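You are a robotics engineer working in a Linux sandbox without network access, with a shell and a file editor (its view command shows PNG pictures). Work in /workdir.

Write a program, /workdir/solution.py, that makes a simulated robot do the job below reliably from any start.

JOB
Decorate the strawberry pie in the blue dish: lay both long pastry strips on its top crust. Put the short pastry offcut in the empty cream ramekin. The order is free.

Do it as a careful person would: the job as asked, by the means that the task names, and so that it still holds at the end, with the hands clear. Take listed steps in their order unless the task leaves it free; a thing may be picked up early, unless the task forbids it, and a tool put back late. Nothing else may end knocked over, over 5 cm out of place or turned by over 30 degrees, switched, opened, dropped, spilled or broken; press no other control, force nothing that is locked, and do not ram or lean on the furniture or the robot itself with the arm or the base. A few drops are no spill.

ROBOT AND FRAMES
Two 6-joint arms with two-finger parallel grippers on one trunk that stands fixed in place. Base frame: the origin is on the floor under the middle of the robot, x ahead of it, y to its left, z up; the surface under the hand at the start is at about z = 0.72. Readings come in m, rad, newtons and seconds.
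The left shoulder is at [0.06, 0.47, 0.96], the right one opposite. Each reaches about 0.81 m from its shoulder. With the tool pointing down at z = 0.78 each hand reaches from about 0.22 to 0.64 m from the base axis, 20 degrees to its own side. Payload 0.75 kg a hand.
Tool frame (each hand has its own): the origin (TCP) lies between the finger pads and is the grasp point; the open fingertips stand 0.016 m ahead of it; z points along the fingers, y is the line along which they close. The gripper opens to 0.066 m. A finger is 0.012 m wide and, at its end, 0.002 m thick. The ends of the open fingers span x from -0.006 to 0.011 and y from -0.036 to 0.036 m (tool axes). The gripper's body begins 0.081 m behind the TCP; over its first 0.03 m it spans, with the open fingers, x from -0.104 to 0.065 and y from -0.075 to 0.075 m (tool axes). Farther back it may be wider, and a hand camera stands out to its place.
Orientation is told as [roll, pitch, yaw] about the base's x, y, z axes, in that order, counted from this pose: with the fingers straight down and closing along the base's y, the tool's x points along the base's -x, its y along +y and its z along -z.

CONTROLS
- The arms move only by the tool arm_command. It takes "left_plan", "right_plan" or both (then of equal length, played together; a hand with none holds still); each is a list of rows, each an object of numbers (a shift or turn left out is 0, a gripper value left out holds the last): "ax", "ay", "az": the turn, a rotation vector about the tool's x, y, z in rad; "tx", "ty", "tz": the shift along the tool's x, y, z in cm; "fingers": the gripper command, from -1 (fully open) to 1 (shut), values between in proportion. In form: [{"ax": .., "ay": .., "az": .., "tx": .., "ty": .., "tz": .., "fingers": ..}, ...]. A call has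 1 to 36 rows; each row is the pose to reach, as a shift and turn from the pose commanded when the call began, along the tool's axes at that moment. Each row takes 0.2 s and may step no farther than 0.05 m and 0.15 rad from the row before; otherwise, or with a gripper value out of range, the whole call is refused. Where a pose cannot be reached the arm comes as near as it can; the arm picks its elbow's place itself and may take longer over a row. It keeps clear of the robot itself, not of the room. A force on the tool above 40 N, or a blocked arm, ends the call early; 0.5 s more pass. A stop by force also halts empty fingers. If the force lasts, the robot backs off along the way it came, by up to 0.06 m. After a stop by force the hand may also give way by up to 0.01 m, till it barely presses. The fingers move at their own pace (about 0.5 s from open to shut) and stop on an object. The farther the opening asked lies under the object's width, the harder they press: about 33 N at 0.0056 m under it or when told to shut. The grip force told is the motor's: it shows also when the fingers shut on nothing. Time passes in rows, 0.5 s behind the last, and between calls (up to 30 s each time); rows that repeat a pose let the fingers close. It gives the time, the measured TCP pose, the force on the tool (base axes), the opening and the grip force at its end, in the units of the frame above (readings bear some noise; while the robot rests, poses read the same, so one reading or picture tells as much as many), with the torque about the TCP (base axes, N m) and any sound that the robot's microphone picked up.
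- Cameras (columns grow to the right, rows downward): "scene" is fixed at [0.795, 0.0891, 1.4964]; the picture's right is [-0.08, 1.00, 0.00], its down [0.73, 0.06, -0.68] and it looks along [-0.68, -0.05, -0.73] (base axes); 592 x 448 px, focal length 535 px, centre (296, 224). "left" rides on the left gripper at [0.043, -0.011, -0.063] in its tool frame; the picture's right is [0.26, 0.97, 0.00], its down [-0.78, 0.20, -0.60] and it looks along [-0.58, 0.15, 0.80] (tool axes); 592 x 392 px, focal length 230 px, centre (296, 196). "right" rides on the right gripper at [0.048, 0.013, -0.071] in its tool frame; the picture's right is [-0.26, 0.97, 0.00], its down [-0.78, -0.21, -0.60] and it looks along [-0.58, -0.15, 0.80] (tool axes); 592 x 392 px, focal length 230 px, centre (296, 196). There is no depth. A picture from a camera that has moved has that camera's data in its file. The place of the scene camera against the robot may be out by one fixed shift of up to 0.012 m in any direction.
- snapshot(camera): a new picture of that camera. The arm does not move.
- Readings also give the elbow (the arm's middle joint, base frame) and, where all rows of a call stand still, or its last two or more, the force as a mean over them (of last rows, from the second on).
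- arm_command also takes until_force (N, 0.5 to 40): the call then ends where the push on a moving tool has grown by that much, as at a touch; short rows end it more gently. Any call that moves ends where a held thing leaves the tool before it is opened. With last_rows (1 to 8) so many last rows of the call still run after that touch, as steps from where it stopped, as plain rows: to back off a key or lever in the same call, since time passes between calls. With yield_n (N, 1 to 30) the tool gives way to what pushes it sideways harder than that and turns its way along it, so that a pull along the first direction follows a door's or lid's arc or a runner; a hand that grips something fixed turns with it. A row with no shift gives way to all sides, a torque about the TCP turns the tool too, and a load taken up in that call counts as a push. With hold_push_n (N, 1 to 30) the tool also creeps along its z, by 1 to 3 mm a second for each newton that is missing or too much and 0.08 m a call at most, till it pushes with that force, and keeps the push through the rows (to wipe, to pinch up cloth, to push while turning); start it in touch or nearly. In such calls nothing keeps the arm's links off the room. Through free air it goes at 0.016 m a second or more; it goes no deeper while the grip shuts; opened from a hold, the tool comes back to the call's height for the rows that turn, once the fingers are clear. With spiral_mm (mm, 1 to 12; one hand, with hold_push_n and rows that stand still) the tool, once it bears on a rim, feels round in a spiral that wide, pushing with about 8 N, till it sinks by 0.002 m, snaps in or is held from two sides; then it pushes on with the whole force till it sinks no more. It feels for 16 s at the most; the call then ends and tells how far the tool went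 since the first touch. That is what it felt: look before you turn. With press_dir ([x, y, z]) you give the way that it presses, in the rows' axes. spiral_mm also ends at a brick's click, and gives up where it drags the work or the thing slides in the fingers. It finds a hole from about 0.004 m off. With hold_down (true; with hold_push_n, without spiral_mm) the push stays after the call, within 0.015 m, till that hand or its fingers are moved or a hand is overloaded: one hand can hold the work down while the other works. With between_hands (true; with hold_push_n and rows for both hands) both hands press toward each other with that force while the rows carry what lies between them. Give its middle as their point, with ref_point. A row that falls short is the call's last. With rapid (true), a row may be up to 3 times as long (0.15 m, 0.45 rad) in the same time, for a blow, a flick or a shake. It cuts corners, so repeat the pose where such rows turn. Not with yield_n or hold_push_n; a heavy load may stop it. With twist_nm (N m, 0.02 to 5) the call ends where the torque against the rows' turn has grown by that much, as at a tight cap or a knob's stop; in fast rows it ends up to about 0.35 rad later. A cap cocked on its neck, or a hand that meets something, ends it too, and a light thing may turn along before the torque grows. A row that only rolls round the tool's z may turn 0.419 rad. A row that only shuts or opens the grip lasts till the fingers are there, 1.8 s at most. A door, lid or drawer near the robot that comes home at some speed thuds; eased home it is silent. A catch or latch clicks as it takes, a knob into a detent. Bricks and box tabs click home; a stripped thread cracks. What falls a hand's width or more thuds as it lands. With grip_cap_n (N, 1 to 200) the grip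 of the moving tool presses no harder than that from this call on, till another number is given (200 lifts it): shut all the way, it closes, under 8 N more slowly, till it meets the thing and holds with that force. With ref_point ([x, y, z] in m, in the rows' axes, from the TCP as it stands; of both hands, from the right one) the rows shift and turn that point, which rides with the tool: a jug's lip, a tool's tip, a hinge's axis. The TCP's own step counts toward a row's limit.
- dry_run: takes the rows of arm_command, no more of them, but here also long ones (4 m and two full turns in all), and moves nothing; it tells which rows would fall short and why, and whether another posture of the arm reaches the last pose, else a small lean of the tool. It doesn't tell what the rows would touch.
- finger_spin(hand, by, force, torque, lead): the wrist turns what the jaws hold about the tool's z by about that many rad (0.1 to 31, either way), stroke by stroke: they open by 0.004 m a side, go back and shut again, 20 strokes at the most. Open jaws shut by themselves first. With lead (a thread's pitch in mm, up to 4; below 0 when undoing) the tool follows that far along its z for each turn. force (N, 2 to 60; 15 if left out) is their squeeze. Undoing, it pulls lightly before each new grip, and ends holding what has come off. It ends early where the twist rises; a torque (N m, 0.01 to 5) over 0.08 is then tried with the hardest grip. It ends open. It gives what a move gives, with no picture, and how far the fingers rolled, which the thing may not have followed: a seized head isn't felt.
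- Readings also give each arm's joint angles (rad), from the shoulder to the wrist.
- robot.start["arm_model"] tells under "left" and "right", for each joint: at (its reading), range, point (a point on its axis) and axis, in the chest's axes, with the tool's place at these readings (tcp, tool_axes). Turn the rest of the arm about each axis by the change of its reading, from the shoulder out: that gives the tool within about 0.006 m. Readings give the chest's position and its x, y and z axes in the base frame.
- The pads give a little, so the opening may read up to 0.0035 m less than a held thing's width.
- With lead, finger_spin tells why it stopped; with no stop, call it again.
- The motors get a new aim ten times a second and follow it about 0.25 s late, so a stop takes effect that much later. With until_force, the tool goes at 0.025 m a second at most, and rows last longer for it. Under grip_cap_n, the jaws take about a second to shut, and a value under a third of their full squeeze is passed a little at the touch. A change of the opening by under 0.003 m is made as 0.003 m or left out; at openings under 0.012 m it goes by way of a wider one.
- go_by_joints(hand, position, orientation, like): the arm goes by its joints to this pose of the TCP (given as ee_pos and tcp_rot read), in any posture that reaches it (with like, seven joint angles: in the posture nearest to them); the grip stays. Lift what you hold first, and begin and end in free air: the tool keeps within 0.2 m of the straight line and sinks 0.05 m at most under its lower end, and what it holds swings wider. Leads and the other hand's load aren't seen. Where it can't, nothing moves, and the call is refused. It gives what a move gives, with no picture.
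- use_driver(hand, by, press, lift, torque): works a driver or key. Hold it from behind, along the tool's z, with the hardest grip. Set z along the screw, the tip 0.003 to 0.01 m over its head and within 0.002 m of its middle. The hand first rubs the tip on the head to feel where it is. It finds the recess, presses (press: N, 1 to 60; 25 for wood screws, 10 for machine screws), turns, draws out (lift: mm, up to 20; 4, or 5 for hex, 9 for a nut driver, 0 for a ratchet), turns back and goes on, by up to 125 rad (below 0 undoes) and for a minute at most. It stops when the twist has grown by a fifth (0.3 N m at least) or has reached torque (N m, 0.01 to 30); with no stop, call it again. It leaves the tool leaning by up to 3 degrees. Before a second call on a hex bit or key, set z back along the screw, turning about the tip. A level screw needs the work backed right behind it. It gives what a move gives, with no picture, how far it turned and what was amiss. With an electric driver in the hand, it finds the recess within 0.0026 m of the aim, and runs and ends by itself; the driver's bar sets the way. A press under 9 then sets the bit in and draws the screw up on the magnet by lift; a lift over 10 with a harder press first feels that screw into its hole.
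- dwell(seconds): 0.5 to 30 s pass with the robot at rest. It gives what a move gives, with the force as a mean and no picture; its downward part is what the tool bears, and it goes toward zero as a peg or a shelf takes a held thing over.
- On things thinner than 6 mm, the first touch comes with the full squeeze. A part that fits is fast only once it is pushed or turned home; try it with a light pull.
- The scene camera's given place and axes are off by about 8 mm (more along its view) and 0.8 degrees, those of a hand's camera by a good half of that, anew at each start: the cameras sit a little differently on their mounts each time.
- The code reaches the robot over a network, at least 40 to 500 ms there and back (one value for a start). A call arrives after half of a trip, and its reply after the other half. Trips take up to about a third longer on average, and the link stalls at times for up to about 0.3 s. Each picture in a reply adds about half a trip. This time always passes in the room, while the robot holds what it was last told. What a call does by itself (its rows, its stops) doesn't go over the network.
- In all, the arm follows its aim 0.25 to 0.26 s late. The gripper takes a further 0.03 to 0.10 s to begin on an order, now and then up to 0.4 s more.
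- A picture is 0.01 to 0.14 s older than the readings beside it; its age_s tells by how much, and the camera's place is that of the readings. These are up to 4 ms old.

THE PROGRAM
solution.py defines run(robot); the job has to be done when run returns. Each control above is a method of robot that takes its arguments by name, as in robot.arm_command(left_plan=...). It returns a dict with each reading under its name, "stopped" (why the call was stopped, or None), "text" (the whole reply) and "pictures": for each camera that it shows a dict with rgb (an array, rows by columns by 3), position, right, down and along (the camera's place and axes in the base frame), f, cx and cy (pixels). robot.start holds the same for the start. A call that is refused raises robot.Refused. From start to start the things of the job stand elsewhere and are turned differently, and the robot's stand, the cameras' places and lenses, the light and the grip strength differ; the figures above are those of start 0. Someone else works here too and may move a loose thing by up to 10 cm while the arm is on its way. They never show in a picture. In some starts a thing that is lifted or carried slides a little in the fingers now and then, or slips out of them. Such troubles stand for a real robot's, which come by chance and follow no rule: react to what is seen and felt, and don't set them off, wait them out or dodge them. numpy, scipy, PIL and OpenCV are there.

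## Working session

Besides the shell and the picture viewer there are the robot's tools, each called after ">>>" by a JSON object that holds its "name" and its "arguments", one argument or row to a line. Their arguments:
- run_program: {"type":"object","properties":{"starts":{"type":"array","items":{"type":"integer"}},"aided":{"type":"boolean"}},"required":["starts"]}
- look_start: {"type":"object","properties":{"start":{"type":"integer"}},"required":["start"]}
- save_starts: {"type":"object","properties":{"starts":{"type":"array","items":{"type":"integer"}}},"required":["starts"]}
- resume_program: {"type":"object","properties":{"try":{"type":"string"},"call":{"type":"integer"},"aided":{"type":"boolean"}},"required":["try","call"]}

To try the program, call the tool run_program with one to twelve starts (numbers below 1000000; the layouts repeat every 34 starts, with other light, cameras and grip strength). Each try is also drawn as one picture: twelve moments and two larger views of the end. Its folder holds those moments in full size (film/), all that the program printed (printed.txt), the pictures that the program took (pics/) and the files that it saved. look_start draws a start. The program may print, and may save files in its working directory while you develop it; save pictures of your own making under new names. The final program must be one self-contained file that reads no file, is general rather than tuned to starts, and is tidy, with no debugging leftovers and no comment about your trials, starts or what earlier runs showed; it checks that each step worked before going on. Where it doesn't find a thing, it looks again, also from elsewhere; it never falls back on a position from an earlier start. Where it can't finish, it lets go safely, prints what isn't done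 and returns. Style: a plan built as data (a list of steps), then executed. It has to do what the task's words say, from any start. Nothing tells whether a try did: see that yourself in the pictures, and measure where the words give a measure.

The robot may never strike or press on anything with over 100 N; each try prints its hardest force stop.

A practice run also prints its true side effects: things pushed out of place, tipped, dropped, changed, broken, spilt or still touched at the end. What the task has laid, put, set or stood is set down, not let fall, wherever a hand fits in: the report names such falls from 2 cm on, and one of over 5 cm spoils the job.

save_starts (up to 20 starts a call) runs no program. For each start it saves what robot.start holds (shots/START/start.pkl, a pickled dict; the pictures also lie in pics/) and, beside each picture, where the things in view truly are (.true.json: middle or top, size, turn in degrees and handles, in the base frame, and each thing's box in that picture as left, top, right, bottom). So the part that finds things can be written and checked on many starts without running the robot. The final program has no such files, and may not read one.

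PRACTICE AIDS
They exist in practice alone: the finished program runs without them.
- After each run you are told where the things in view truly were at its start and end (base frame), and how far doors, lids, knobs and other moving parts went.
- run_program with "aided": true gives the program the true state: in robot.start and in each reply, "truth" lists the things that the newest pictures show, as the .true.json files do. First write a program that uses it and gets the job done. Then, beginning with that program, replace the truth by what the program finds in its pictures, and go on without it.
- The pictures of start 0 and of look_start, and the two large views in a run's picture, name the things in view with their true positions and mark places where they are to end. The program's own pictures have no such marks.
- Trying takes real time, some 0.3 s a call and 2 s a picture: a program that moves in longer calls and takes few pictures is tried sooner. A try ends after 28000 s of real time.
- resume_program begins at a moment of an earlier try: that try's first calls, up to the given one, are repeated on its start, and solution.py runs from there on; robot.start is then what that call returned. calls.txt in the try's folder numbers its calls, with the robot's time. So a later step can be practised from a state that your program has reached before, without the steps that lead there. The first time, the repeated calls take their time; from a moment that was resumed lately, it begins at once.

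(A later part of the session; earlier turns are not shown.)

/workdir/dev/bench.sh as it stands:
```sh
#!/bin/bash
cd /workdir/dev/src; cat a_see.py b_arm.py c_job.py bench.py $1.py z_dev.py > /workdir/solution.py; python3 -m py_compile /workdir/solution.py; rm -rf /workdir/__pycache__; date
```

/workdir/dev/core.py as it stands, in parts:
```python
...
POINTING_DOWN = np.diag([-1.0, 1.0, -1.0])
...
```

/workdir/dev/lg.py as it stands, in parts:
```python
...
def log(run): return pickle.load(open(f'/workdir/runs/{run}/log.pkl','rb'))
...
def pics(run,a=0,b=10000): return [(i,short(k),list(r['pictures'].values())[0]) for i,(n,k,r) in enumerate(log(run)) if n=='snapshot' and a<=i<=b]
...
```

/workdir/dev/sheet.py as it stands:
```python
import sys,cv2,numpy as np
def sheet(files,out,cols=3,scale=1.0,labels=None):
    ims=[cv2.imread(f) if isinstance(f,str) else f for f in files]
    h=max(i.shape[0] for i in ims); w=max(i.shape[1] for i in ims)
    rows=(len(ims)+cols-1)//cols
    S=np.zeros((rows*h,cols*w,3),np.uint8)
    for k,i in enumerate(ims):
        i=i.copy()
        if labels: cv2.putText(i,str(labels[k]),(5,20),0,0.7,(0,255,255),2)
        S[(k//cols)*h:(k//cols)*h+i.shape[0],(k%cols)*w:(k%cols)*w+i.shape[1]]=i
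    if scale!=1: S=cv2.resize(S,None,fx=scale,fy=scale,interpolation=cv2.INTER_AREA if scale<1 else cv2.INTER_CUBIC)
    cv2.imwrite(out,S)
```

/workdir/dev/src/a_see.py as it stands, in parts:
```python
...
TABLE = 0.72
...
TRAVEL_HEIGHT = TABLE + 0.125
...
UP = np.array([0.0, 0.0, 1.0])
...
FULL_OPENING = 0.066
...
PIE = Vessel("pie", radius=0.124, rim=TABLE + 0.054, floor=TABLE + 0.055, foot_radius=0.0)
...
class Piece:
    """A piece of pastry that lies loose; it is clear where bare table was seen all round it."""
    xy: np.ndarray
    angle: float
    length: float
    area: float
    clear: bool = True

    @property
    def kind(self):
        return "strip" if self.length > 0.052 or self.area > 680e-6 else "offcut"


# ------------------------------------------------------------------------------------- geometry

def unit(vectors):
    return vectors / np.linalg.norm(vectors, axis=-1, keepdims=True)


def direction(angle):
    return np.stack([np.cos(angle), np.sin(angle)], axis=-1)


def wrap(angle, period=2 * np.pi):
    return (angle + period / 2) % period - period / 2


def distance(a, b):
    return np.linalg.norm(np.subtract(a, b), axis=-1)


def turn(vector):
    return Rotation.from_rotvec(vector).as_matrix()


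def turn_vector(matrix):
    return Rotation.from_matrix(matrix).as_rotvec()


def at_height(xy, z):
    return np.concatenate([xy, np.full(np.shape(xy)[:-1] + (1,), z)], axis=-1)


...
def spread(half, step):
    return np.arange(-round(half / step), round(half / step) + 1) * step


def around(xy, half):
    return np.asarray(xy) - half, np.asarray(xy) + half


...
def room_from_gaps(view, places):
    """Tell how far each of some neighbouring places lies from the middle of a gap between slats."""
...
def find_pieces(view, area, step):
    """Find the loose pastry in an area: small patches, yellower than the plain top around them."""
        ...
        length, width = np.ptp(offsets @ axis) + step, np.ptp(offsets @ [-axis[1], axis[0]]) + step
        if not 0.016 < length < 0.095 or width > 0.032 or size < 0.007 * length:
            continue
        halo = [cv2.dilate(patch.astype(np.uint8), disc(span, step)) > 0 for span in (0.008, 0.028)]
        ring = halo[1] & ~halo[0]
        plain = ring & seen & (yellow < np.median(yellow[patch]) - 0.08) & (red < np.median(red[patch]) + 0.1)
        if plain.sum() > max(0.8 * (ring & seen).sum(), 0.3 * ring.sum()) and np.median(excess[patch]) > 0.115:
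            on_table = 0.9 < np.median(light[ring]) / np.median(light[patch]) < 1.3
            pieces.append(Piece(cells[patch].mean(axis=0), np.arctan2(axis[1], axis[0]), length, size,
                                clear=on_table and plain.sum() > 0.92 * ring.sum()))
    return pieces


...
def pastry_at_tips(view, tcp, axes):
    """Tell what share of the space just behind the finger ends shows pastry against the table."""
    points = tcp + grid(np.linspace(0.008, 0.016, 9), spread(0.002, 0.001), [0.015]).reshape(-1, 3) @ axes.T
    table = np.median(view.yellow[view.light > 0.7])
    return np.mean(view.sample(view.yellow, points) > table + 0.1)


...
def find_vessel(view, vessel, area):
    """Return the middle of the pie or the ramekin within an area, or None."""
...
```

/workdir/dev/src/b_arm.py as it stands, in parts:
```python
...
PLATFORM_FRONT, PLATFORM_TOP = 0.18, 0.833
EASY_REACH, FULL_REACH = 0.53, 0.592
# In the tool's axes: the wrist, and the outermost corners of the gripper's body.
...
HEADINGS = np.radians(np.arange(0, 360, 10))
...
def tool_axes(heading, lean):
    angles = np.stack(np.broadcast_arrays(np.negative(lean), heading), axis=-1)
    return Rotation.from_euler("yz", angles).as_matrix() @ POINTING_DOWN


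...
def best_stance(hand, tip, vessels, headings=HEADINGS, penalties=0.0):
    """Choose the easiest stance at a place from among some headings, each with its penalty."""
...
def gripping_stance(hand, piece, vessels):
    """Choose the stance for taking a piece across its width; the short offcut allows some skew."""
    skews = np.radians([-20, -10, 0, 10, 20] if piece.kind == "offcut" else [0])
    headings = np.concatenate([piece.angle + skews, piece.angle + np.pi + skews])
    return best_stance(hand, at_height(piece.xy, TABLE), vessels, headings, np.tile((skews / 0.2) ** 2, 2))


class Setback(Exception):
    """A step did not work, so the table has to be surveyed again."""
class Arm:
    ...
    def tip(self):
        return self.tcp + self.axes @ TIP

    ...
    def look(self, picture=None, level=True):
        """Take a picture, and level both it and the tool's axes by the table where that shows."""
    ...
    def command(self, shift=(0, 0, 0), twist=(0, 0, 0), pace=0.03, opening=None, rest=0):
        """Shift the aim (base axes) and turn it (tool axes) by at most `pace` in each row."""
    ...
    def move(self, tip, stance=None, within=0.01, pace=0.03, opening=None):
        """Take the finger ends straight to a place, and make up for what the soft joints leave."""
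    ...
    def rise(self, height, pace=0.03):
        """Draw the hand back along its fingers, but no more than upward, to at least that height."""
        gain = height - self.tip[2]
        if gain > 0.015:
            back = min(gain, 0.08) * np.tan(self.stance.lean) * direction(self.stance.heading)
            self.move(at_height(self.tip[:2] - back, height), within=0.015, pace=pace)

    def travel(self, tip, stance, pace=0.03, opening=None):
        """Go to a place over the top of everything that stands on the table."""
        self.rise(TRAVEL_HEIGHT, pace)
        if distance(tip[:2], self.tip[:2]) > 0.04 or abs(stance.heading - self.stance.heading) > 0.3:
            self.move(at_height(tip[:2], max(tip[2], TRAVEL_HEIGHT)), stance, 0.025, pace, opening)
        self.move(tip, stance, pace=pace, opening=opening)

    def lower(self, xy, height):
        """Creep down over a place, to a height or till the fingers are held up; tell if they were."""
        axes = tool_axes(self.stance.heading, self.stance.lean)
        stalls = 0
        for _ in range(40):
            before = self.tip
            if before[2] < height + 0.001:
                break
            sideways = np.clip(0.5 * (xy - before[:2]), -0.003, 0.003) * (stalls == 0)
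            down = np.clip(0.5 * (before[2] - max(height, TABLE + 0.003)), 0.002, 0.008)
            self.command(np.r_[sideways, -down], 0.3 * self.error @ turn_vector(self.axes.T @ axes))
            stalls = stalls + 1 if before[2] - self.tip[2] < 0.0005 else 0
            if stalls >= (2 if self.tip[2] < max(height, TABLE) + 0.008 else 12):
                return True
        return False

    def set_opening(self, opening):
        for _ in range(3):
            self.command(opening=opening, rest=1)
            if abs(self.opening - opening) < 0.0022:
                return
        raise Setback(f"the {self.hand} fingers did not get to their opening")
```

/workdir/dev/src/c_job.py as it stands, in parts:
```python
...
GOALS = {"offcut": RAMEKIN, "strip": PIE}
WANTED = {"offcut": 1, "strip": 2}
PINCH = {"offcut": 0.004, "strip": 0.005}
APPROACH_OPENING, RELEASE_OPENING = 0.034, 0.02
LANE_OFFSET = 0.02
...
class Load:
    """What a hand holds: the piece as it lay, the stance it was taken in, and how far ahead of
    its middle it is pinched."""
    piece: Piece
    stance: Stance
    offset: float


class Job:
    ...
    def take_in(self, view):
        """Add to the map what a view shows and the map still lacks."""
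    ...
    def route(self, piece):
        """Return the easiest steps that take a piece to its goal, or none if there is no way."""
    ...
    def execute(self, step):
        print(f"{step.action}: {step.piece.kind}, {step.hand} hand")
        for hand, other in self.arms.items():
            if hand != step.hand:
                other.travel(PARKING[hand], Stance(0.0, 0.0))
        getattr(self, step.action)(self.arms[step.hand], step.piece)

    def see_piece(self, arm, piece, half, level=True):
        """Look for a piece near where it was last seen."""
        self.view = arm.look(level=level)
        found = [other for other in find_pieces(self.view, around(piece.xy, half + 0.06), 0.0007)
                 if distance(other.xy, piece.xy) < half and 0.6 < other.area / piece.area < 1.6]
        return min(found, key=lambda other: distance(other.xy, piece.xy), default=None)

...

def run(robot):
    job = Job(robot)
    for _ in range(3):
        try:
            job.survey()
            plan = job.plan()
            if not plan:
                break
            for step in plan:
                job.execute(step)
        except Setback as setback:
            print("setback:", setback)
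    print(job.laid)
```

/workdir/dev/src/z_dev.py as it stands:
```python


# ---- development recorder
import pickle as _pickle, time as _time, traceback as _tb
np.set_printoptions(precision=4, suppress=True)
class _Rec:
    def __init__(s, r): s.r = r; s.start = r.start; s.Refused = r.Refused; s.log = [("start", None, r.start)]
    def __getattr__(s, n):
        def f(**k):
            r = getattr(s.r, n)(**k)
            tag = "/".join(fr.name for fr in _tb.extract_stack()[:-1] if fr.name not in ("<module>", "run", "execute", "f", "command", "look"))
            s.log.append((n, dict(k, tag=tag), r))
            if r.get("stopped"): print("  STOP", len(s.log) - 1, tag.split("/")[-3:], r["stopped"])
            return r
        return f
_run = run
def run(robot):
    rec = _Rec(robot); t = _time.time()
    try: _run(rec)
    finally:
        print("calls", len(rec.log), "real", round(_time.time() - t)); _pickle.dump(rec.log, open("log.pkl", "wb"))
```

View /workdir/dev/view/a.png

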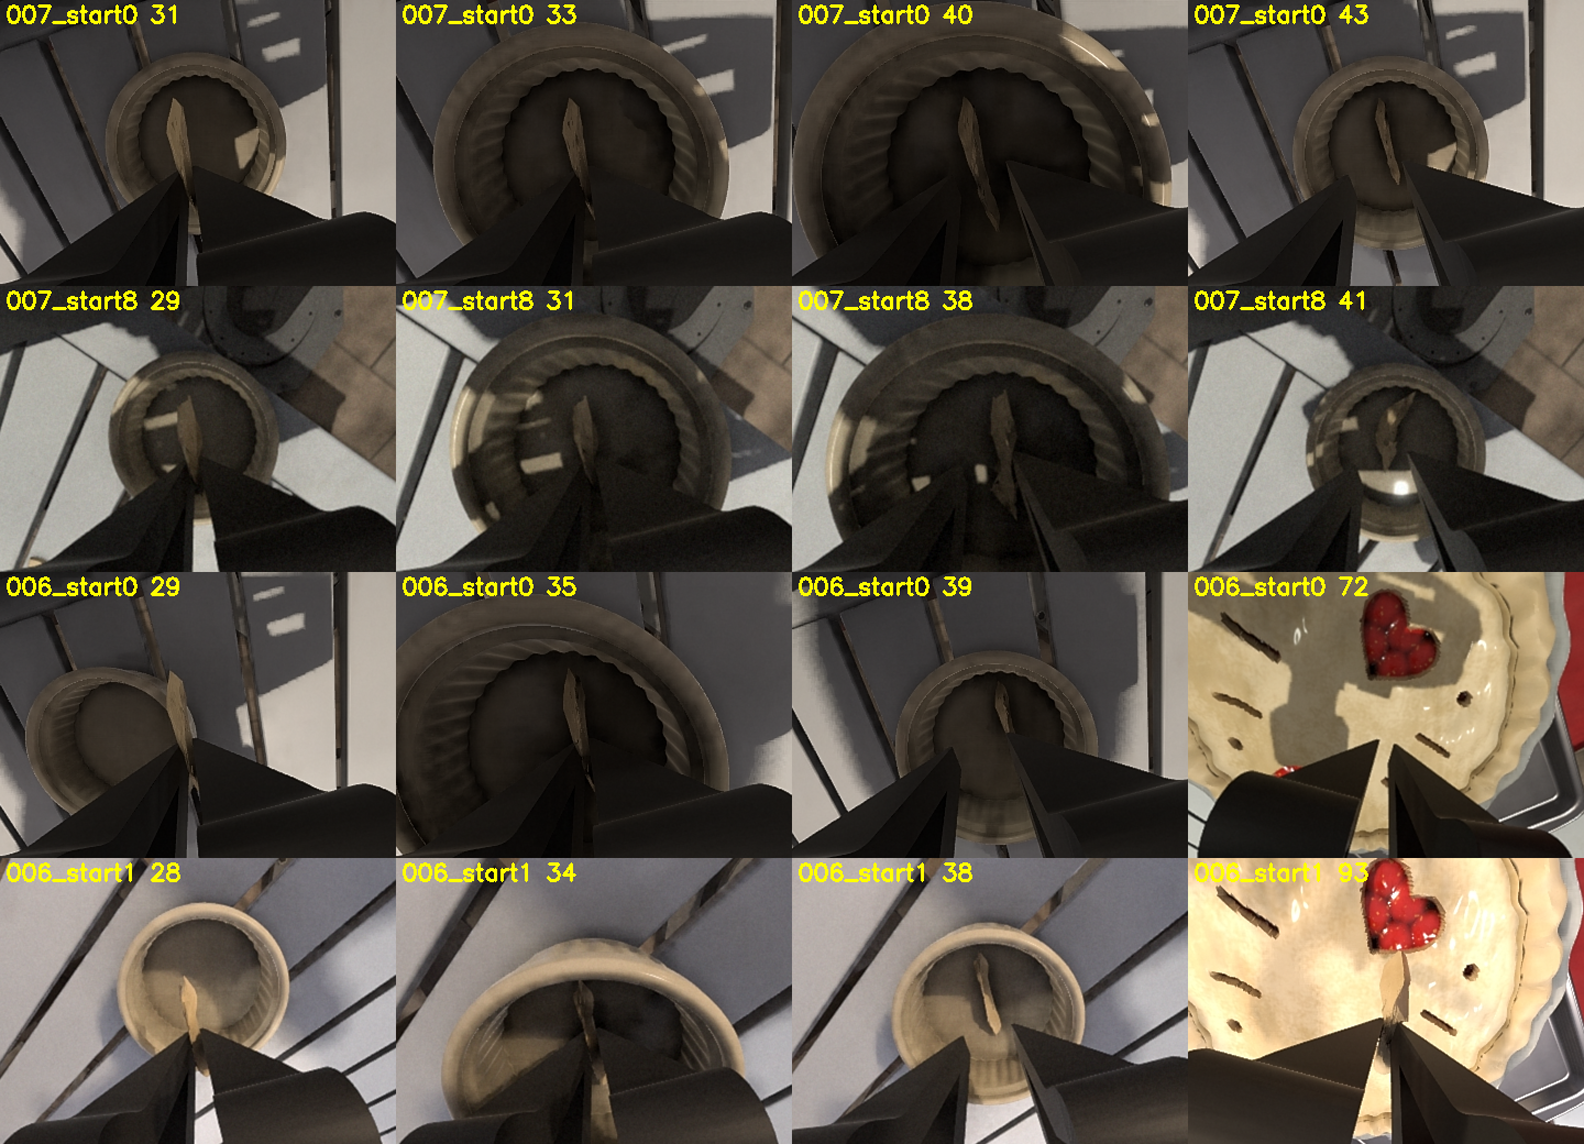

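```bash
cd /workdir && cp -r dev/src dev/src_v0 && python3 - <<'E'
import re
p='dev/src/a_see.py'; s=open(p).read()
s=s.replace('''    area: float
    clear: bool = True
''','''    area: float
    clear: bool = True
    cells: np.ndarray = field(default=None, repr=False)
''')
s=s.replace('''        return "strip" if self.length > 0.052 or self.area > 680e-6 else "offcut"
''','''        return "strip" if self.length > 0.052 or self.area > 680e-6 else "offcut"

    def section(self, spot, heading):
        """Return the middle and the width of the piece where fingers at that spot close on it."""
        across = direction(heading + np.pi / 2)
        apart = abs((self.cells - spot) @ direction(heading))
        low, high = np.percentile((self.cells[apart < apart.min() + 0.005] - spot) @ across, [5, 95])
        return spot + across * (low + high) / 2, (high - low) / 0.9
''')
s=s.replace('''            pieces.append(Piece(cells[patch].mean(axis=0), np.arctan2(axis[1], axis[0]), length, size,
                                clear=on_table and plain.sum() > 0.92 * ring.sum()))''','''            pieces.append(Piece(cells[patch].mean(axis=0), np.arctan2(axis[1], axis[0]), length, size,
                                on_table and plain.sum() > 0.92 * ring.sum(), cells[patch]))''')
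open(p,'w').write(s)

p='dev/src/b_arm.py'; s=open(p).read()
s=s.replace("EASY_REACH, FULL_REACH = 0.53, 0.592","EASY_REACH, FULL_REACH = 0.545, 0.592\nLEVEL_LEAN = 0.03  # the finger ends are level at this lean")
s=s.replace("+ (leans / 0.2) ** 2 + (roll / 2) ** 2 \\\n        +","+ ((leans - LEVEL_LEAN) / 0.2) ** 2 \\\n        + (roll / 2) ** 2 +")
a=s.index("    def lower(self"); b=s.index("    def set_opening")
s=s[:a]+'''    def nudge(self, shift):
        """Make a small shift that also works off what is left of the stance's turn."""
        axes = tool_axes(self.stance.heading, self.stance.lean)
        self.command(shift, 0.3 * self.error @ turn_vector(self.axes.T @ axes))

    def touch(self, xy):
        """Creep down over a place till the table holds the fingers up, and return their height."""
        stalls = 0
        for _ in range(30):
            before = self.tip
            down = np.clip(0.6 * (before[2] - TABLE - 0.002), 0.002, 0.012)
            self.nudge(np.r_[np.clip(0.7 * (xy - before[:2]), -0.004, 0.004) * (stalls == 0), -down])
            stalls = stalls + 1 if before[2] - self.tip[2] < 0.0005 else 0
            if stalls >= (2 if self.tip[2] < TABLE + 0.008 else 6):
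                break
        if stalls < 2 or abs(self.tip[2] - TABLE) > 0.012:
            raise Setback("the fingers did not find the table")
        return self.tip[2]

    def settle(self, tip, within):
        """Come down exactly onto a place in free air, lining up over it before the last bit.

        The joints stick, so a small error that does not give way is pushed at harder.
        """
        moved = np.ones(3)
        for _ in range(16):
            before = self.tip
            sideways, down = tip[:2] - before[:2], before[2] - tip[2]
            miss = np.linalg.norm(sideways)
            if miss < within and down < within / 2:
                return
            if miss > within and np.linalg.norm(moved[:2]) < 0.0004:
                sideways *= max(1.0, 1.6 * within / miss)
            if miss > 2 * within:
                down -= 0.004
            elif down > within / 2 and abs(moved[2]) < 0.0003:
                down = max(down, 0.0012)
            self.nudge(np.r_[0.9 * sideways, -0.9 * max(down, 0.0)])
            moved = self.tip - before
        if distance(tip, self.tip) > within + 0.004:
            raise Setback(f"the {self.hand} hand did not settle at {np.round(tip, 2)}")

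'''+s[b:]
open(p,'w').write(s)

p='dev/src/c_job.py'; s=open(p).read()
a=s.index("    def see_piece"); b=s.index("def run(robot)")
s=s[:a]+'''    def see_piece(self, view, piece, half):
        """Find a piece again near where it was last seen."""
        found = [other for other in find_pieces(view, around(piece.xy, half + 0.06), 0.0007)
                 if distance(other.xy, piece.xy) < half and 0.5 < other.area / piece.area < 1.8]
        if not found:
            raise Setback(f"the {piece.kind} is not where it was")
        return min(found, key=lambda other: distance(other.xy, piece.xy))

    def pick_up(self, arm, piece):
        kind = piece.kind
        for height, half in ((0.11, 0.14), (0.04, 0.12)):
            stance = gripping_stance(arm.hand, piece, self.vessels)
            if not np.isfinite(stance.strain):
                raise Setback(f"the {kind} is out of reach")
            back = (height * np.tan(stance.lean) + 0.01) * direction(stance.heading)
            if height > 0.1:
                arm.travel(at_height(piece.xy - back, TABLE + height), stance, opening=APPROACH_OPENING)
            else:
                arm.move(at_height(piece.xy - back, TABLE + height), stance, 0.006)
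            view = arm.look()
            piece = self.see_piece(view, piece, half)
        ahead = direction(stance.heading)
        offsets = spread(0.016, 0.001)
        gap = offsets[room_from_gaps(view, piece.xy + offsets[:, None] * ahead).argmin()]
        offset = V.offset(kind, gap)
        spot = piece.xy + (offset + 0.005 * np.sin(stance.lean)) * ahead
        arm.move(at_height(spot, TABLE + 0.016), within=0.006, pace=0.015)
        table = arm.touch(spot)
        spot, width = self.see_piece(arm.look(level=False), piece, 0.02).section(spot, stance.heading)
        arm.move(at_height(spot, table + 0.012), within=0.008, opening=width + 0.011)
        arm.settle(at_height(spot, table + V.hover), 0.001)
        V.note(arm, "at", spot, table, width)
        arm.set_opening(V.pinch(kind, width))
        V.note(arm, "shut", spot, table, width)
        arm.load = Load(piece, kind, offset)
        arm.command(0.05 * UP, pace=0.008)
        arm.rise(TRAVEL_HEIGHT, 0.02)
        held = pastry_at_tips(arm.look(), arm.tcp, arm.axes)
        if held < 0.3:
            arm.load = None
            raise Setback(f"the {kind} did not come up")

    def lay_in_goal(self, arm, piece):
        vessel = GOALS[arm.load.kind]
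        xy = self.vessels[vessel]
        if vessel is PIE and self.lane_heading is not None:
            headings = self.lane_heading + np.array([0, np.pi])
        else:
            headings = HEADINGS
        heights = [TRAVEL_HEIGHT] * 4 if vessel is PIE else [TRAVEL_HEIGHT, vessel.rim + 0.035] + [vessel.rim + 0.012] * 5
        for count, height in enumerate(heights):
            stance = best_stance(arm.hand, at_height(xy, vessel.floor), self.vessels, headings,
                                 (wrap(headings - arm.stance.heading) / 1.5) ** 2)
            arm.move(at_height(xy, max(height, arm.tip[2] * (distance(xy, arm.tip[:2]) > 0.03))), stance, 0.008, 0.025)
            before, xy = xy, find_vessel(arm.look(level=vessel is not PIE and height > 0.8), vessel, around(xy, 0.14))
            if xy is None:
                raise Setback(f"the {vessel.name} is not where it was")
            self.vessels[vessel] = xy
            if distance(before, xy) < (0.05 if vessel is PIE else 0.006) and height == heights[-1]:
                break
        if vessel is PIE:
            if self.lane_heading is None:
                self.lane_heading = stance.heading
            xy = xy + LANE_OFFSET * (-1) ** self.laid["strip"] * direction(self.lane_heading + np.pi / 2)
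        kind = arm.load.kind
        self.set_down(arm, xy, vessel.floor)
        self.laid[kind] += 1

    def lay_on_table(self, arm, piece):
        stance = best_stance(arm.hand, at_height(piece.xy, TABLE), self.vessels, [piece.angle, piece.angle + np.pi])
        arm.travel(at_height(piece.xy, TRAVEL_HEIGHT), stance, 0.02)
        self.set_down(arm, piece.xy, TABLE)

    def set_down(self, arm, xy, floor):
        ahead = direction(arm.stance.heading)
        load = arm.load
        spot = xy + load.offset * ahead * (load.kind == "strip")
        if load.kind == "strip":
            for count, (back, height) in enumerate(V.path):
                waypoint = at_height(spot - np.sign(load.offset) * back * ahead, floor + height)
                if count == 0:
                    arm.move(waypoint, within=0.006, pace=0.02)
                    V.note(arm, "hang")
                else:
                    arm.command(waypoint - arm.tip, pace=0.006)
        arm.settle(at_height(spot, floor + V.drop + 0.005 * abs(np.sin(arm.stance.lean))), 0.004)
        V.note(arm, "down")
        arm.set_opening(RELEASE_OPENING)
        arm.load = None
        V.note(arm, "open")
        arm.move(at_height(arm.tip[:2], floor + 0.05), pace=0.01)
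        V.note(arm, "up")
        arm.set_opening(FULL_OPENING)
        V.note(arm, "wide")
        arm.move(arm.tip + 0.025 * UP + 0.015 * np.r_[-ahead[1], ahead[0], 0])
        V.note(arm, "end")


'''+s[b:]
s=s.replace('''    """What a hand holds: the piece as it lay, the stance it was taken in, and how far ahead of
    its middle it is pinched."""
    piece: Piece
    stance: Stance
''','''    """What a hand holds: the piece as it lay, and how far ahead of its middle it is pinched."""
    piece: Piece
    kind: str
''').replace("END = 0\n","").replace('PINCH = {"offcut": 0.004, "strip": 0.005}\n','').replace("0.034, 0.02","0.032, 0.022").replace('''        print(f"{step.action}: {step.piece.kind}, {step.hand} hand")\n''','')
open(p,'w').write(s)
E
cat > dev/src/bench.py <<'E'


class Variant:
    """Draws the parameters of one trial and prints the true state at its stages."""
    def __init__(s): s.rng = None; s.out = []
    def note(s, arm, tag, spot=None, table=None, width=None):
        r = arm.robot.snapshot(camera=arm.hand); across = direction(arm.stance.heading + np.pi / 2)
        T = [t for t in r.get("truth", []) if t["name"] == "pastry " + s.kind]
        txt = tag
        if spot is not None:
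            if tag == "at": s.out = ["%s %s %s lean%.0f W%.0f z0%.1f" % (s.kind[0], arm.hand[0], s.name, np.degrees(arm.stance.lean), width * 1000, table * 1000 - 720)]
            txt += " y%.1f z%.1f" % ((arm.tip[:2] - spot) @ across * 1000, (arm.tip[2] - table) * 1000) + (" w%.1f" % (arm.opening * 1000)) * (tag == "shut")
        elif T:
            t = min(T, key=lambda t: distance(t["centre"], arm.tip)); c = np.array(t["corners"]); floor = 720 if t["centre"][2] < 0.77 and s.kind == "offcut" else 775
            if tag == "down": s.y0 = np.array(t["centre"][:2]); txt += "%.0f" % (arm.tip[2] * 1000 - floor)
            txt += " z%.0f t%.0f L%.0f" % (t["centre"][2] * 1000 - floor, t["top_z"] * 1000 - floor, distance(c, np.roll(c, 1, 0)).max() * 1000)
            if tag in ("open", "end"): txt += " d%.0f" % ((t["centre"][:2] - s.y0) @ across * 1000)
        if tag not in ("wide",): s.out.append(txt)
        if tag == "end": print("##", " | ".join(s.out))
    def offset(s, kind, gap):
        s.kind = kind; return draw(s, kind, gap)
    def pinch(s, kind, width): return s.share * width if s.share > 0.1 else s.share


V = Variant(); _whole = run
def run(robot):
    V.rng = np.random.default_rng(int(abs(robot.start["left_ee_pos"][0]) * 1e4) + SEED)
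    job = Job(robot); job.take_in(job.scene); job.loose = [p for p in job.loose if p.kind in KINDS]
    for piece in sorted(job.loose, key=lambda p: p.area):
        try:
            for step in job.route(piece): job.execute(step)
        except Setback as e:
            print("##", " | ".join(V.out), "SETBACK", e)
            for arm in job.arms.values(): arm.rise(TRAVEL_HEIGHT)
E
cat > dev/src/v3.py <<'E'

SEED = 3; KINDS = ("strip", "offcut")
def draw(V, kind, gap):
    V.hover = 0.0006; V.drop = 0.007; side = -np.sign(gap) or 1
    if kind == "offcut":
        V.share = 0.58; o = gap + V.rng.choice([0, 0.005]); V.name = "o%.0f" % (o * 1000 - gap * 1000); V.drop = 0.008
        return o
    V.share = 0.55; k = V.rng.integers(4); V.name = "ABCD"[k]
    if k == 0: V.path = [(0, 0.048), (0, 0.02)]; return gap + side * 0.010
    if k == 1: V.path = [(0.02, 0.048), (0.004, 0.028), (0, 0.018)]; return gap + side * 0.013
    V.drop = 0.005
    if k == 2: V.path = [(0.052, 0.062), (0.025, 0.032), (0, 0.010)]; return gap - side * 0.009
    V.path = [(0.048, 0.058), (0.022, 0.03), (0, 0.010)]; return side * 0.014
E
cat > dev/res.sh <<'E'
#!/bin/bash
for d in /workdir/runs/$1_start*; do grep -E "##|Error|Traceback" $d/printed.txt | sed "s/^## /${d##*start} /" ; done | sort -k2,2 -k4,4
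E
chmod +x dev/res.sh; dev/bench.sh v3
```

```text
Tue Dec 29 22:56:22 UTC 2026
```

>>> {"name": "run_program", "arguments": {
  "starts": [0,1,2,3],
  "aided": true
}}

```text
start 0: the program ran to its end; ended at 151 s after 149 calls; force stops 0; side effects: none; picture: runs/010_start0/film.png
truly, at the start (base frame, m): pastry offcut middle [0.379, -0.07, 0.722]; ramekin middle [0.255, -0.263, 0.743], turned -52.0 degrees; pastry strip middle [0.349, 0.028, 0.722]; strawberry pie middle [0.372, 0.337, 0.753]; pastry strip middle [0.449, 0.035, 0.722]; pie dish middle [0.372, 0.334, 0.751], turned 0.0 degrees; baking sheet middle [0.39, 0.33, 0.729], turned 0.0 degrees
truly, at the end (base frame, m): pastry offcut middle [0.235, -0.352, 0.731]; ramekin middle [0.244, -0.351, 0.743], turned -54.0 degrees; pastry strip middle [0.363, 0.325, 0.787]; strawberry pie middle [0.372, 0.337, 0.753]; pastry strip middle [0.36, 0.335, 0.78]; pie dish middle [0.372, 0.334, 0.751], turned 0.0 degrees; baking sheet middle [0.39, 0.33, 0.729], turned 0.0 degrees
## o r o5 lean3 W13 z03.0 | at y-0.4 z0.5 | shut y1.2 z-0.0 w7.1 | down15 z14 t20 L36 | open z11 t14 L38 d2 | up z11 t14 L38 | end z11 t14 L38 d2
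## s l A lean9 W16 z00.9 | at y0.6 z0.1 | shut y-3.2 z-0.1 w8.4 | hang z33 t58 L36 | down9 z6 t16 L39 | open z7 t16 L40 d-3 | up z7 t16 L40 | end z7 t16 L40 d-34
## s l A lean3 W14 z00.4 | at y-0.9 z-0.0 | shut y-1.5 z-0.0 w6.7 | hang z35 t55 L34 | down8 z12 t24 L50 | open z13 t24 L50 d2 | up z12 t22 L52 | end z12 t22 L51 d5
calls 150 real 610

start 1: the program ran to its end; ended at 164 s after 133 calls; force stops 0; side effects: none; picture: runs/010_start1/film.png
truly, at the start (base frame, m): pastry offcut middle [0.379, -0.07, 0.722]; ramekin middle [0.327, -0.271, 0.743], turned -156.0 degrees; pastry strip middle [0.349, 0.028, 0.722]; strawberry pie middle [0.372, 0.337, 0.753]; pastry strip middle [0.449, 0.035, 0.722]; pie dish middle [0.372, 0.334, 0.751], turned 0.0 degrees; baking sheet middle [0.39, 0.33, 0.729], turned 0.0 degrees
truly, at the end (base frame, m): pastry offcut middle [0.368, -0.084, 0.723]; ramekin middle [0.327, -0.271, 0.743], turned -156.0 degrees; pastry strip middle [0.361, 0.315, 0.781]; strawberry pie middle [0.372, 0.337, 0.753]; pastry strip middle [0.41, 0.274, 0.778]; pie dish middle [0.372, 0.334, 0.751], turned 0.0 degrees; baking sheet middle [0.39, 0.33, 0.729], turned 0.0 degrees
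## o r o0 lean3 W13 z02.5 | at y0.4 z0.8 | shut y0.1 z0.5 w8.3 SETBACK the offcut did not come up
## s l C lean9 W14 z01.7 | at y0.2 z0.4 | shut y-0.2 z0.7 w7.3 | hang z24 t66 L194 | down5 z2 t8 L244 | open z2 t10 L246 d1 | up z17 t50 L253 | end z3 t17 L256 d5
  STOP 110 ['_run_module_as_main', '_run_code', 'pick_up'] stopped in row 1 (left hand): the held thing left the tool; the commanded pose is now the measured one
## s l B lean3 W12 z00.6 | at y0.0 z-0.1 | shut y-0.2 z-0.2 w6.9 | hang z36 t55 L34 | down7 z7 t14 L56 | open z6 t14 L56 d0 | up z6 t14 L57 | end z6 t14 L57 d0
calls 134 real 655

start 2: the program ran to its end; ended at 167 s after 134 calls; force stops 0; side effects: none; picture: runs/010_start2/film.png
truly, at the start (base frame, m): pastry offcut middle [0.379, -0.07, 0.722]; ramekin middle [0.354, -0.291, 0.743], turned -179.0 degrees; pastry strip middle [0.349, 0.028, 0.722]; strawberry pie middle [0.372, 0.337, 0.753]; pastry strip middle [0.449, 0.035, 0.722]; pie dish middle [0.372, 0.334, 0.751], turned 0.0 degrees; baking sheet middle [0.39, 0.33, 0.729], turned 0.0 degrees
truly, at the end (base frame, m): pastry offcut middle [0.286, -0.358, 0.733]; ramekin middle [0.293, -0.347, 0.743], turned -180.0 degrees; pastry strip middle [0.386, 0.336, 0.783]; strawberry pie middle [0.372, 0.337, 0.753]; pastry strip middle [0.43, 0.034, 0.723]; pie dish middle [0.372, 0.334, 0.751], turned 0.0 degrees; baking sheet middle [0.39, 0.33, 0.729], turned 0.0 degrees
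## o r o0 lean3 W15 z03.3 | at y-0.2 z-0.0 | shut y-0.8 z0.3 w8.8 | down15 z12 t17 L23 | open z12 t17 L20 d-1 | up z13 t23 L23 | end z13 t23 L23 d-4
## s l B lean9 W16 z0-2.3 | at y-0.9 z-0.0 | shut y-0.6 z-0.1 w8.8 SETBACK the strip did not come up
## s l A lean3 W13 z0-0.9 | at y-0.4 z-0.1 | shut y-0.4 z-0.1 w6.1 | hang z36 t56 L35 | down9 z9 t17 L51 | open z10 t17 L48 d-2 | up z8 t16 L45 | end z8 t16 L45 d-11
calls 135 real 520

start 3: the program ran to its end; ended at 154 s after 139 calls; force stops 0; side effects: none; picture: runs/010_start3/film.png
truly, at the start (base frame, m): pastry offcut middle [0.379, -0.07, 0.722]; ramekin middle [0.28, -0.134, 0.743], turned 69.0 degrees; pastry strip middle [0.349, 0.028, 0.722]; strawberry pie middle [0.372, 0.337, 0.753]; pastry strip middle [0.449, 0.035, 0.722]; pie dish middle [0.372, 0.334, 0.751], turned 0.0 degrees; baking sheet middle [0.39, 0.33, 0.729], turned 0.0 degrees
truly, at the end (base frame, m): pastry offcut middle [0.28, -0.135, 0.731]; ramekin middle [0.28, -0.134, 0.743], turned 69.0 degrees; pastry strip middle [0.397, 0.338, 0.78]; strawberry pie middle [0.372, 0.337, 0.753]; pastry strip middle [0.464, -0.01, 0.722]; pie dish middle [0.372, 0.334, 0.751], turned 0.0 degrees; baking sheet middle [0.39, 0.33, 0.729], turned 0.0 degrees
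## o r o0 lean0 W14 z01.6 | at y-0.5 z0.0 | shut y-1.1 z-0.1 w7.9 | down14 z11 t15 L38 | open z11 t14 L40 d-1 | up z11 t14 L40 | end z11 t14 L40 d-1
## s l D lean9 W16 z01.1 | at y-0.8 z0.4 | shut y-0.2 z3.7 w8.6 SETBACK the strip did not come up
## s l D lean3 W13 z00.6 | at y0.8 z0.1 | shut y-5.3 z-0.1 w7.2 | hang z46 t65 L39 | down6 z5 t11 L73 | open z5 t12 L73 d0 | up z5 t12 L73 | end z5 t12 L73 d0
calls 140 real 497
```

```bash
cd /workdir && ls runs | tail -5 && cat > dev/bp.py <<'E'
import sys; sys.path.insert(0,'dev')
from lg import *
# rows of bench pictures (all notes of a trial); spec RUN:groups
ims=[];L=[];N=8
for spec in sys.argv[1:]:
    run,which=spec.split(':'); P=pics(run); groups=[]
    for j,(i,t,p) in enumerate(P):
        if t=='pick_up/note' and P[j-1][1]!='pick_up/note': groups.append([])
        elif 'note' in t or (j and P[j-1][1]=='pick_up/note'): groups[-1].append(P[j])
    for g in which:
        row=groups[int(g)][:N]
        for i,t,p in row:
            im=p['rgb'][40:210,211:381,::-1].astype(float); im=np.clip(im*230/np.percentile(im,97),0,255).astype(np.uint8)
            ims.append(cv2.resize(im,None,fx=1.3,fy=1.3,interpolation=cv2.INTER_CUBIC)); L.append(f'{run[9:]}:{i}')
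        for _ in range(N-len(row)): ims.append(np.zeros_like(ims[-1])); L.append('')
sheet(ims,'dev/view/a.png',N,1,L)
E
python3 dev/bp.py 010_start0:01 010_start1:01 010_start3:2
```

```text
009_start3
010_start0
010_start1
010_start2
010_start3
```

View /workdir/dev/view/a.png

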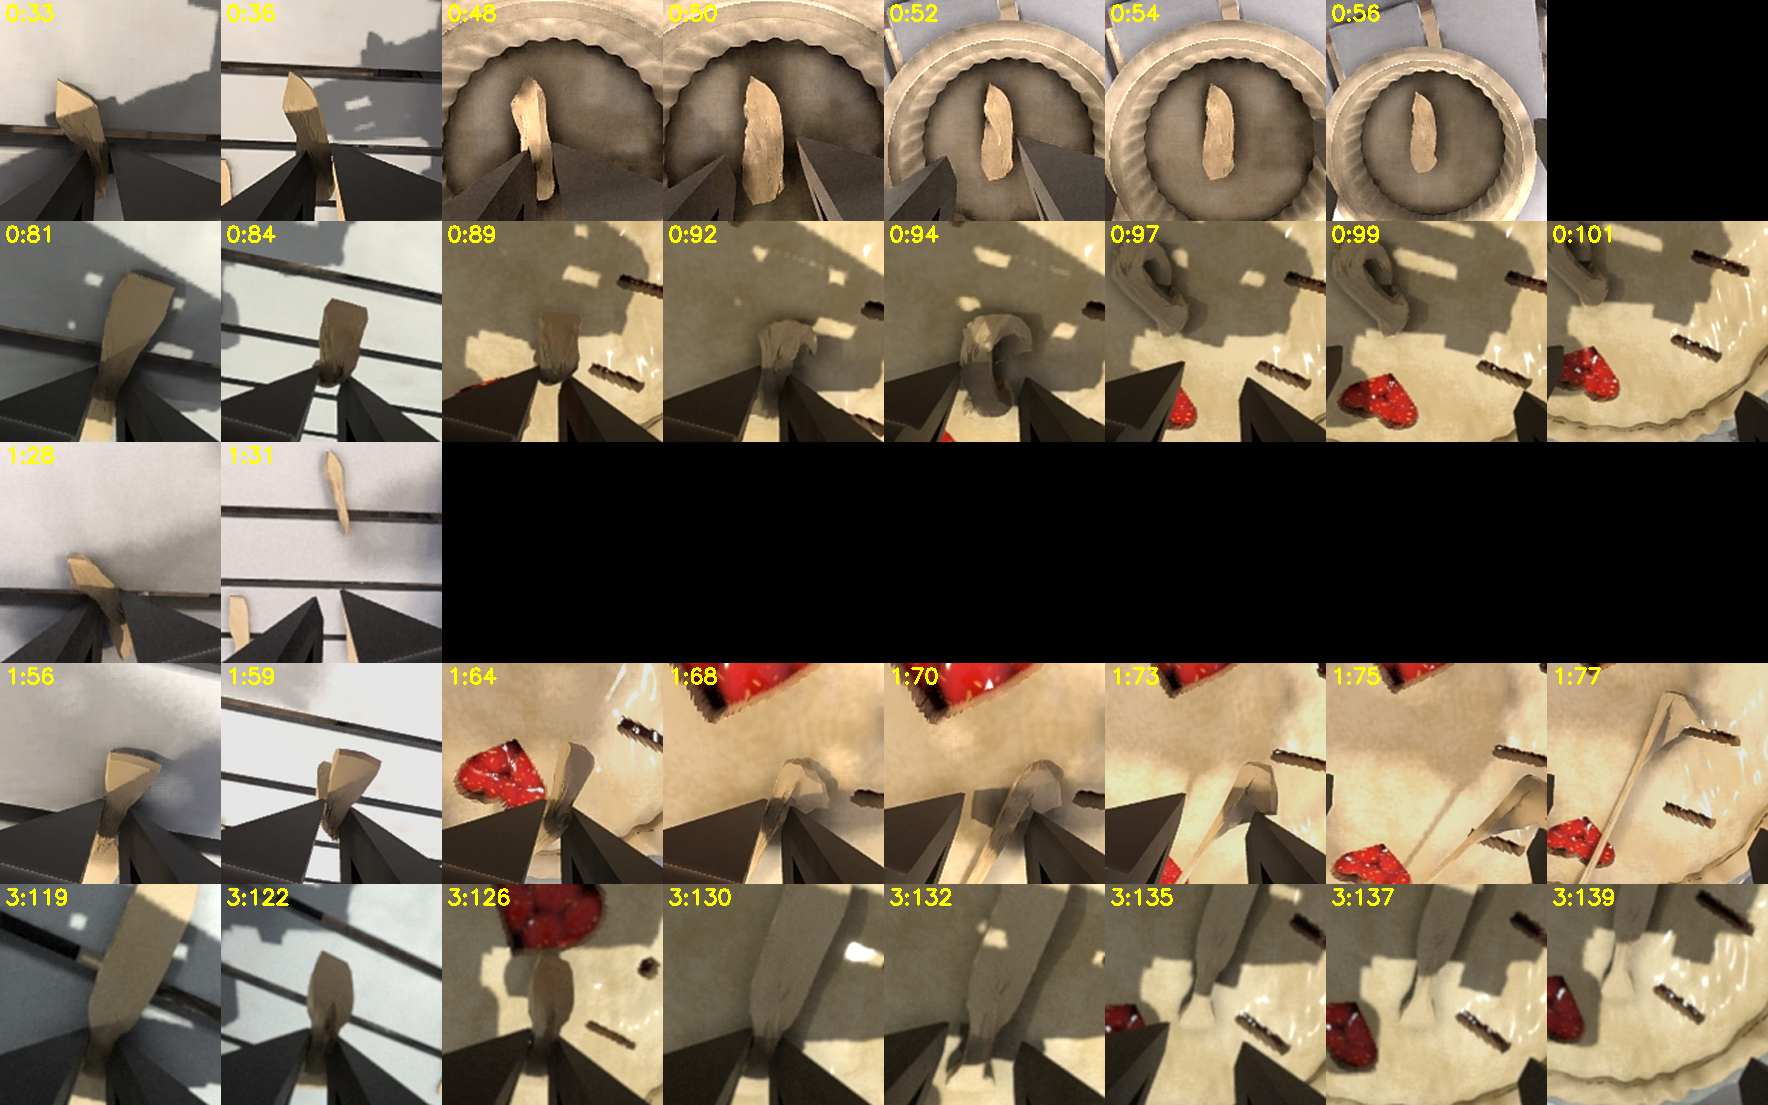

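```bash
cd /workdir && python3 dev/lg.py 010_start1 all 56 68 | grep -v "offcut\|0.349" | cut -c1-170; python3 - <<'E'
import sys; sys.path.insert(0,'dev')
from lg import *
from core import *
for run in ['010_start0','010_start1','010_start2','010_start3']:
    G=log(run); out=[]
    for i,(n,k,r) in enumerate(G):
        if n=='arm_command' and 'set_opening' in k['tag']:
            h='left' if 'left_plan' in k else 'right'; p=[G[j][2] for j in range(i-1,0,-1) if G[j][0]=='arm_command'][0]
            R=Rotation.from_euler('xyz',r[h+'_tcp_rot']).as_matrix()@POINTING_DOWN
            d=(np.array(r[h+'_ee_pos'])-p[h+'_ee_pos'])@R*1000
            out.append('%s%.0f:%s'%(h[0],r[h+'_gripper_width']*1000,np.round(d,1)))
            if abs(d[1])>3: print(i,np.array(r[h+'_joint angles'])-p[h+'_joint angles'],p[h+'_wrist_force'],r[h+'_wrist_force'],r[h+'_grasp_force'])
    print(run,' '.join(out))
E
python3 dev/lg.py 010_start3 calls 100 121 | cut -c1-150
```

```text
56 pick_up/note strip [0.45, 0.035, 0.722] top 0.727 sides [65. 12.]
57 _run_code/pick_up l 7 [ -8.7  -1.  -49.2] t 72.9 [0.4469, 0.0504, 0.7637] F [4.5, -5.0, -8.2] 0.0069 
58 rise/move l 5 [ -1.9  -5.  -98.3] t 74.8 [0.4475, 0.0601, 0.8661] F [18.4, -18.4, -3.1] 0.0069 
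59 _run_code/pick_up strip [0.448, 0.057, 0.829] top 0.856 sides [68. 12.]
60 lay_in_goal/move l 11 [244.6 -79.9 -43.4] t 78.6 [0.3821, 0.312, 0.8718] F [13.3, -6.8, -2.1] 0.0069 
61 _run_code/lay_in_goal strip [0.399, 0.259, 0.811] top 0.86 sides [ 13. 207.]
62 set_down/move l 2 [-17.   20.7  19.7] t 80.4 [0.4063, 0.3038, 0.862] F [-12.3, 5.5, -0.4] 0.0069 
63 set_down/move l 1 [-1.9  0.4  9. ] t 81.4 [0.4079, 0.3022, 0.8532] F [-12.1, 6.5, 1.6] 0.0069 
64 set_down/note strip [0.411, 0.251, 0.799] top 0.841 sides [ 12. 187.]
65 lay_in_goal/set_down l 7 [28.5  0.2 28.2] t 84.2 [0.4032, 0.3226, 0.8266] F [2.8, -1.4, 6.2] 0.0069 
67 settle/nudge l 1 [ 1.2 -0.4  4.1] t 87.5 [0.3895, 0.3505, 0.7966] F [4.1, -2.1, 6.5] 0.0069 
68 set_down/note strip [0.406, 0.269, 0.777] top 0.783 sides [  4. 243.]
80 [ 0.004 -0.001  0.     0.005  0.     0.012  0.   ] [20.7, -23.3, 1.4] [-4.4, 1.7, 2.5] 0.0
010_start0 r7:[1.1 1.5 0.4] r22:[-0.1 -0.4  1.1] r66:[ 0.1 -0.2 -0.4] l8:[ 0.6 -3.6  0.2] l22:[ 0.1 -0.3  0.5] l66:[-0.2  0.2 -0.5] l7:[-0.5 -0.7  0. ] l21:[ 0.4 -0.3  0.9] l66:[-0.6 -0.3 -0.7]
010_start1 r8:[-0.3 -0.3  0.3] l7:[-0.3 -0.3 -0.3] l22:[ 0.2 -0.2  0.4] l66:[-1.5  0.1 -1.2] l7:[-0.7 -0.2  0.1] l22:[-0.2 -0.6  0.3] l66:[-0.7  0.8 -1.6]
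010_start2 r9:[-0.6 -0.7 -0.2] r22:[ 0.5 -0.2  0.3] r66:[-1.3 -0.5 -1.1] l9:[0.3 0.3 0.1] l6:[-0.1 -0.   0. ] l22:[ 0.2 -0.6  1. ] l66:[-0.4  0.6 -0.8]
118 [ 0.009 -0.002  0.     0.004  0.005  0.009  0.001] [7.4, -7.1, 0.8] [7.2, -12.7, 2.8] 0.0
010_start3 r8:[-0.1 -0.6  0.1] r22:[ 0.5 -0.6  0.8] r66:[-0.7  0.1 -1.7] l9:[-1.8  0.7 -3. ] l7:[ 0.1 -6.   0.1] l22:[-1.2  0.8  0.1] l66:[-0.5  0.1 -0.7]
100 pick_up/move l 1 [ -1.8   5.1 -12. ] t 111.0 [0.3512, 0.0183, 0.738] F [-4.7, 4.9, -4.8] 0.0241 
101 pick_up/move l 1 [ -3.3   1.3 -10.6] t 112.0 [0.3531, 0.0179, 0.7447] F [2.4, -4.4, -7.7] 0.0241 
102 settle/nudge l 1 [-2.1 -0.4  3.2] t 113.0 [0.3549, 0.0152, 0.7479] F [-4.5, 8.6, -4.6] 0.0241 
103 settle/nudge l 1 [ 0.7 -2.   5.9] t 114.0 [0.355, 0.0123, 0.7488] F [3.9, -5.0, -0.8] 0.0241 
104 settle/nudge l 1 [ 3.5 -2.1  6.5] t 114.9 [0.3539, 0.0135, 0.744] F [8.3, -11.9, -1.9] 0.0241 
105 settle/nudge l 1 [ 2.2 -1.1  2.2] t 115.9 [0.3521, 0.0164, 0.7394] F [8.9, -13.3, -1.7] 0.0241 
106 settle/nudge l 1 [-0.6  0.4  1.9] t 116.9 [0.3509, 0.0168, 0.7395] F [-8.2, 13.3, -0.2] 0.0241 
107 settle/nudge l 1 [-1.1  1.5  0.1] t 117.9 [0.352, 0.015, 0.7417] F [-10.4, 14.3, 1.0] 0.0241 
108 settle/nudge l 1 [0.9 0.6 3.9] t 118.9 [0.3524, 0.0142, 0.7426] F [-10.3, 16.3, 4.5] 0.0241 
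109 settle/nudge l 1 [1.7 0.2 4.6] t 119.9 [0.3545, 0.0141, 0.7383] F [-12.5, 18.0, 3.8] 0.0241 
110 settle/nudge l 1 [ 1.5 -1.6 -0.1] t 120.9 [0.3546, 0.0141, 0.7382] F [4.0, -5.8, 3.7] 0.0241 
111 settle/nudge l 1 [ 1.5 -1.6 -0.1] t 121.9 [0.3539, 0.0155, 0.7367] F [7.8, -12.9, 1.9] 0.0241 
112 settle/nudge l 1 [ 0.2 -1.1 -0. ] t 122.9 [0.3539, 0.0155, 0.7367] F [8.4, -11.9, 2.3] 0.0241 
113 settle/nudge l 1 [ 0.2 -1.4 -0. ] t 123.8 [0.3538, 0.0156, 0.7367] F [12.3, -17.6, 3.0] 0.0238 
114 settle/nudge l 1 [ 0.2 -1.4 -0. ] t 124.8 [0.3538, 0.0156, 0.7367] F [13.2, -19.2, 2.7] 0.0238 
115 settle/nudge l 1 [ 0.2 -1.4 -0. ] t 125.8 [0.3536, 0.0156, 0.7368] F [12.8, -15.1, 1.6] 0.0238 
116 settle/nudge l 1 [ 0.1 -1.4 -0. ] t 126.8 [0.3534, 0.0156, 0.7368] F [7.4, -7.1, 0.8] 0.0234 
117 snap
118 pick_up/set_opening l 2 [0. 0. 0.] t 129.1 [0.3474, 0.0153, 0.7366] F [7.2, -12.7, 2.8] 0.0072 
119 snap
120 _run_code/pick_up l 7 [ -2.8   0.4 -49.9] t 131.7 [0.3431, 0.0213, 0.7687] F [7.4, -12.6, -8.8] 0.0072 
121 rise/move l 5 [  2.1  -1.1 -92.5] t 133.4 [0.3404, 0.0263, 0.8594] F [2.6, -6.8, -5.1] 0.0072 
```

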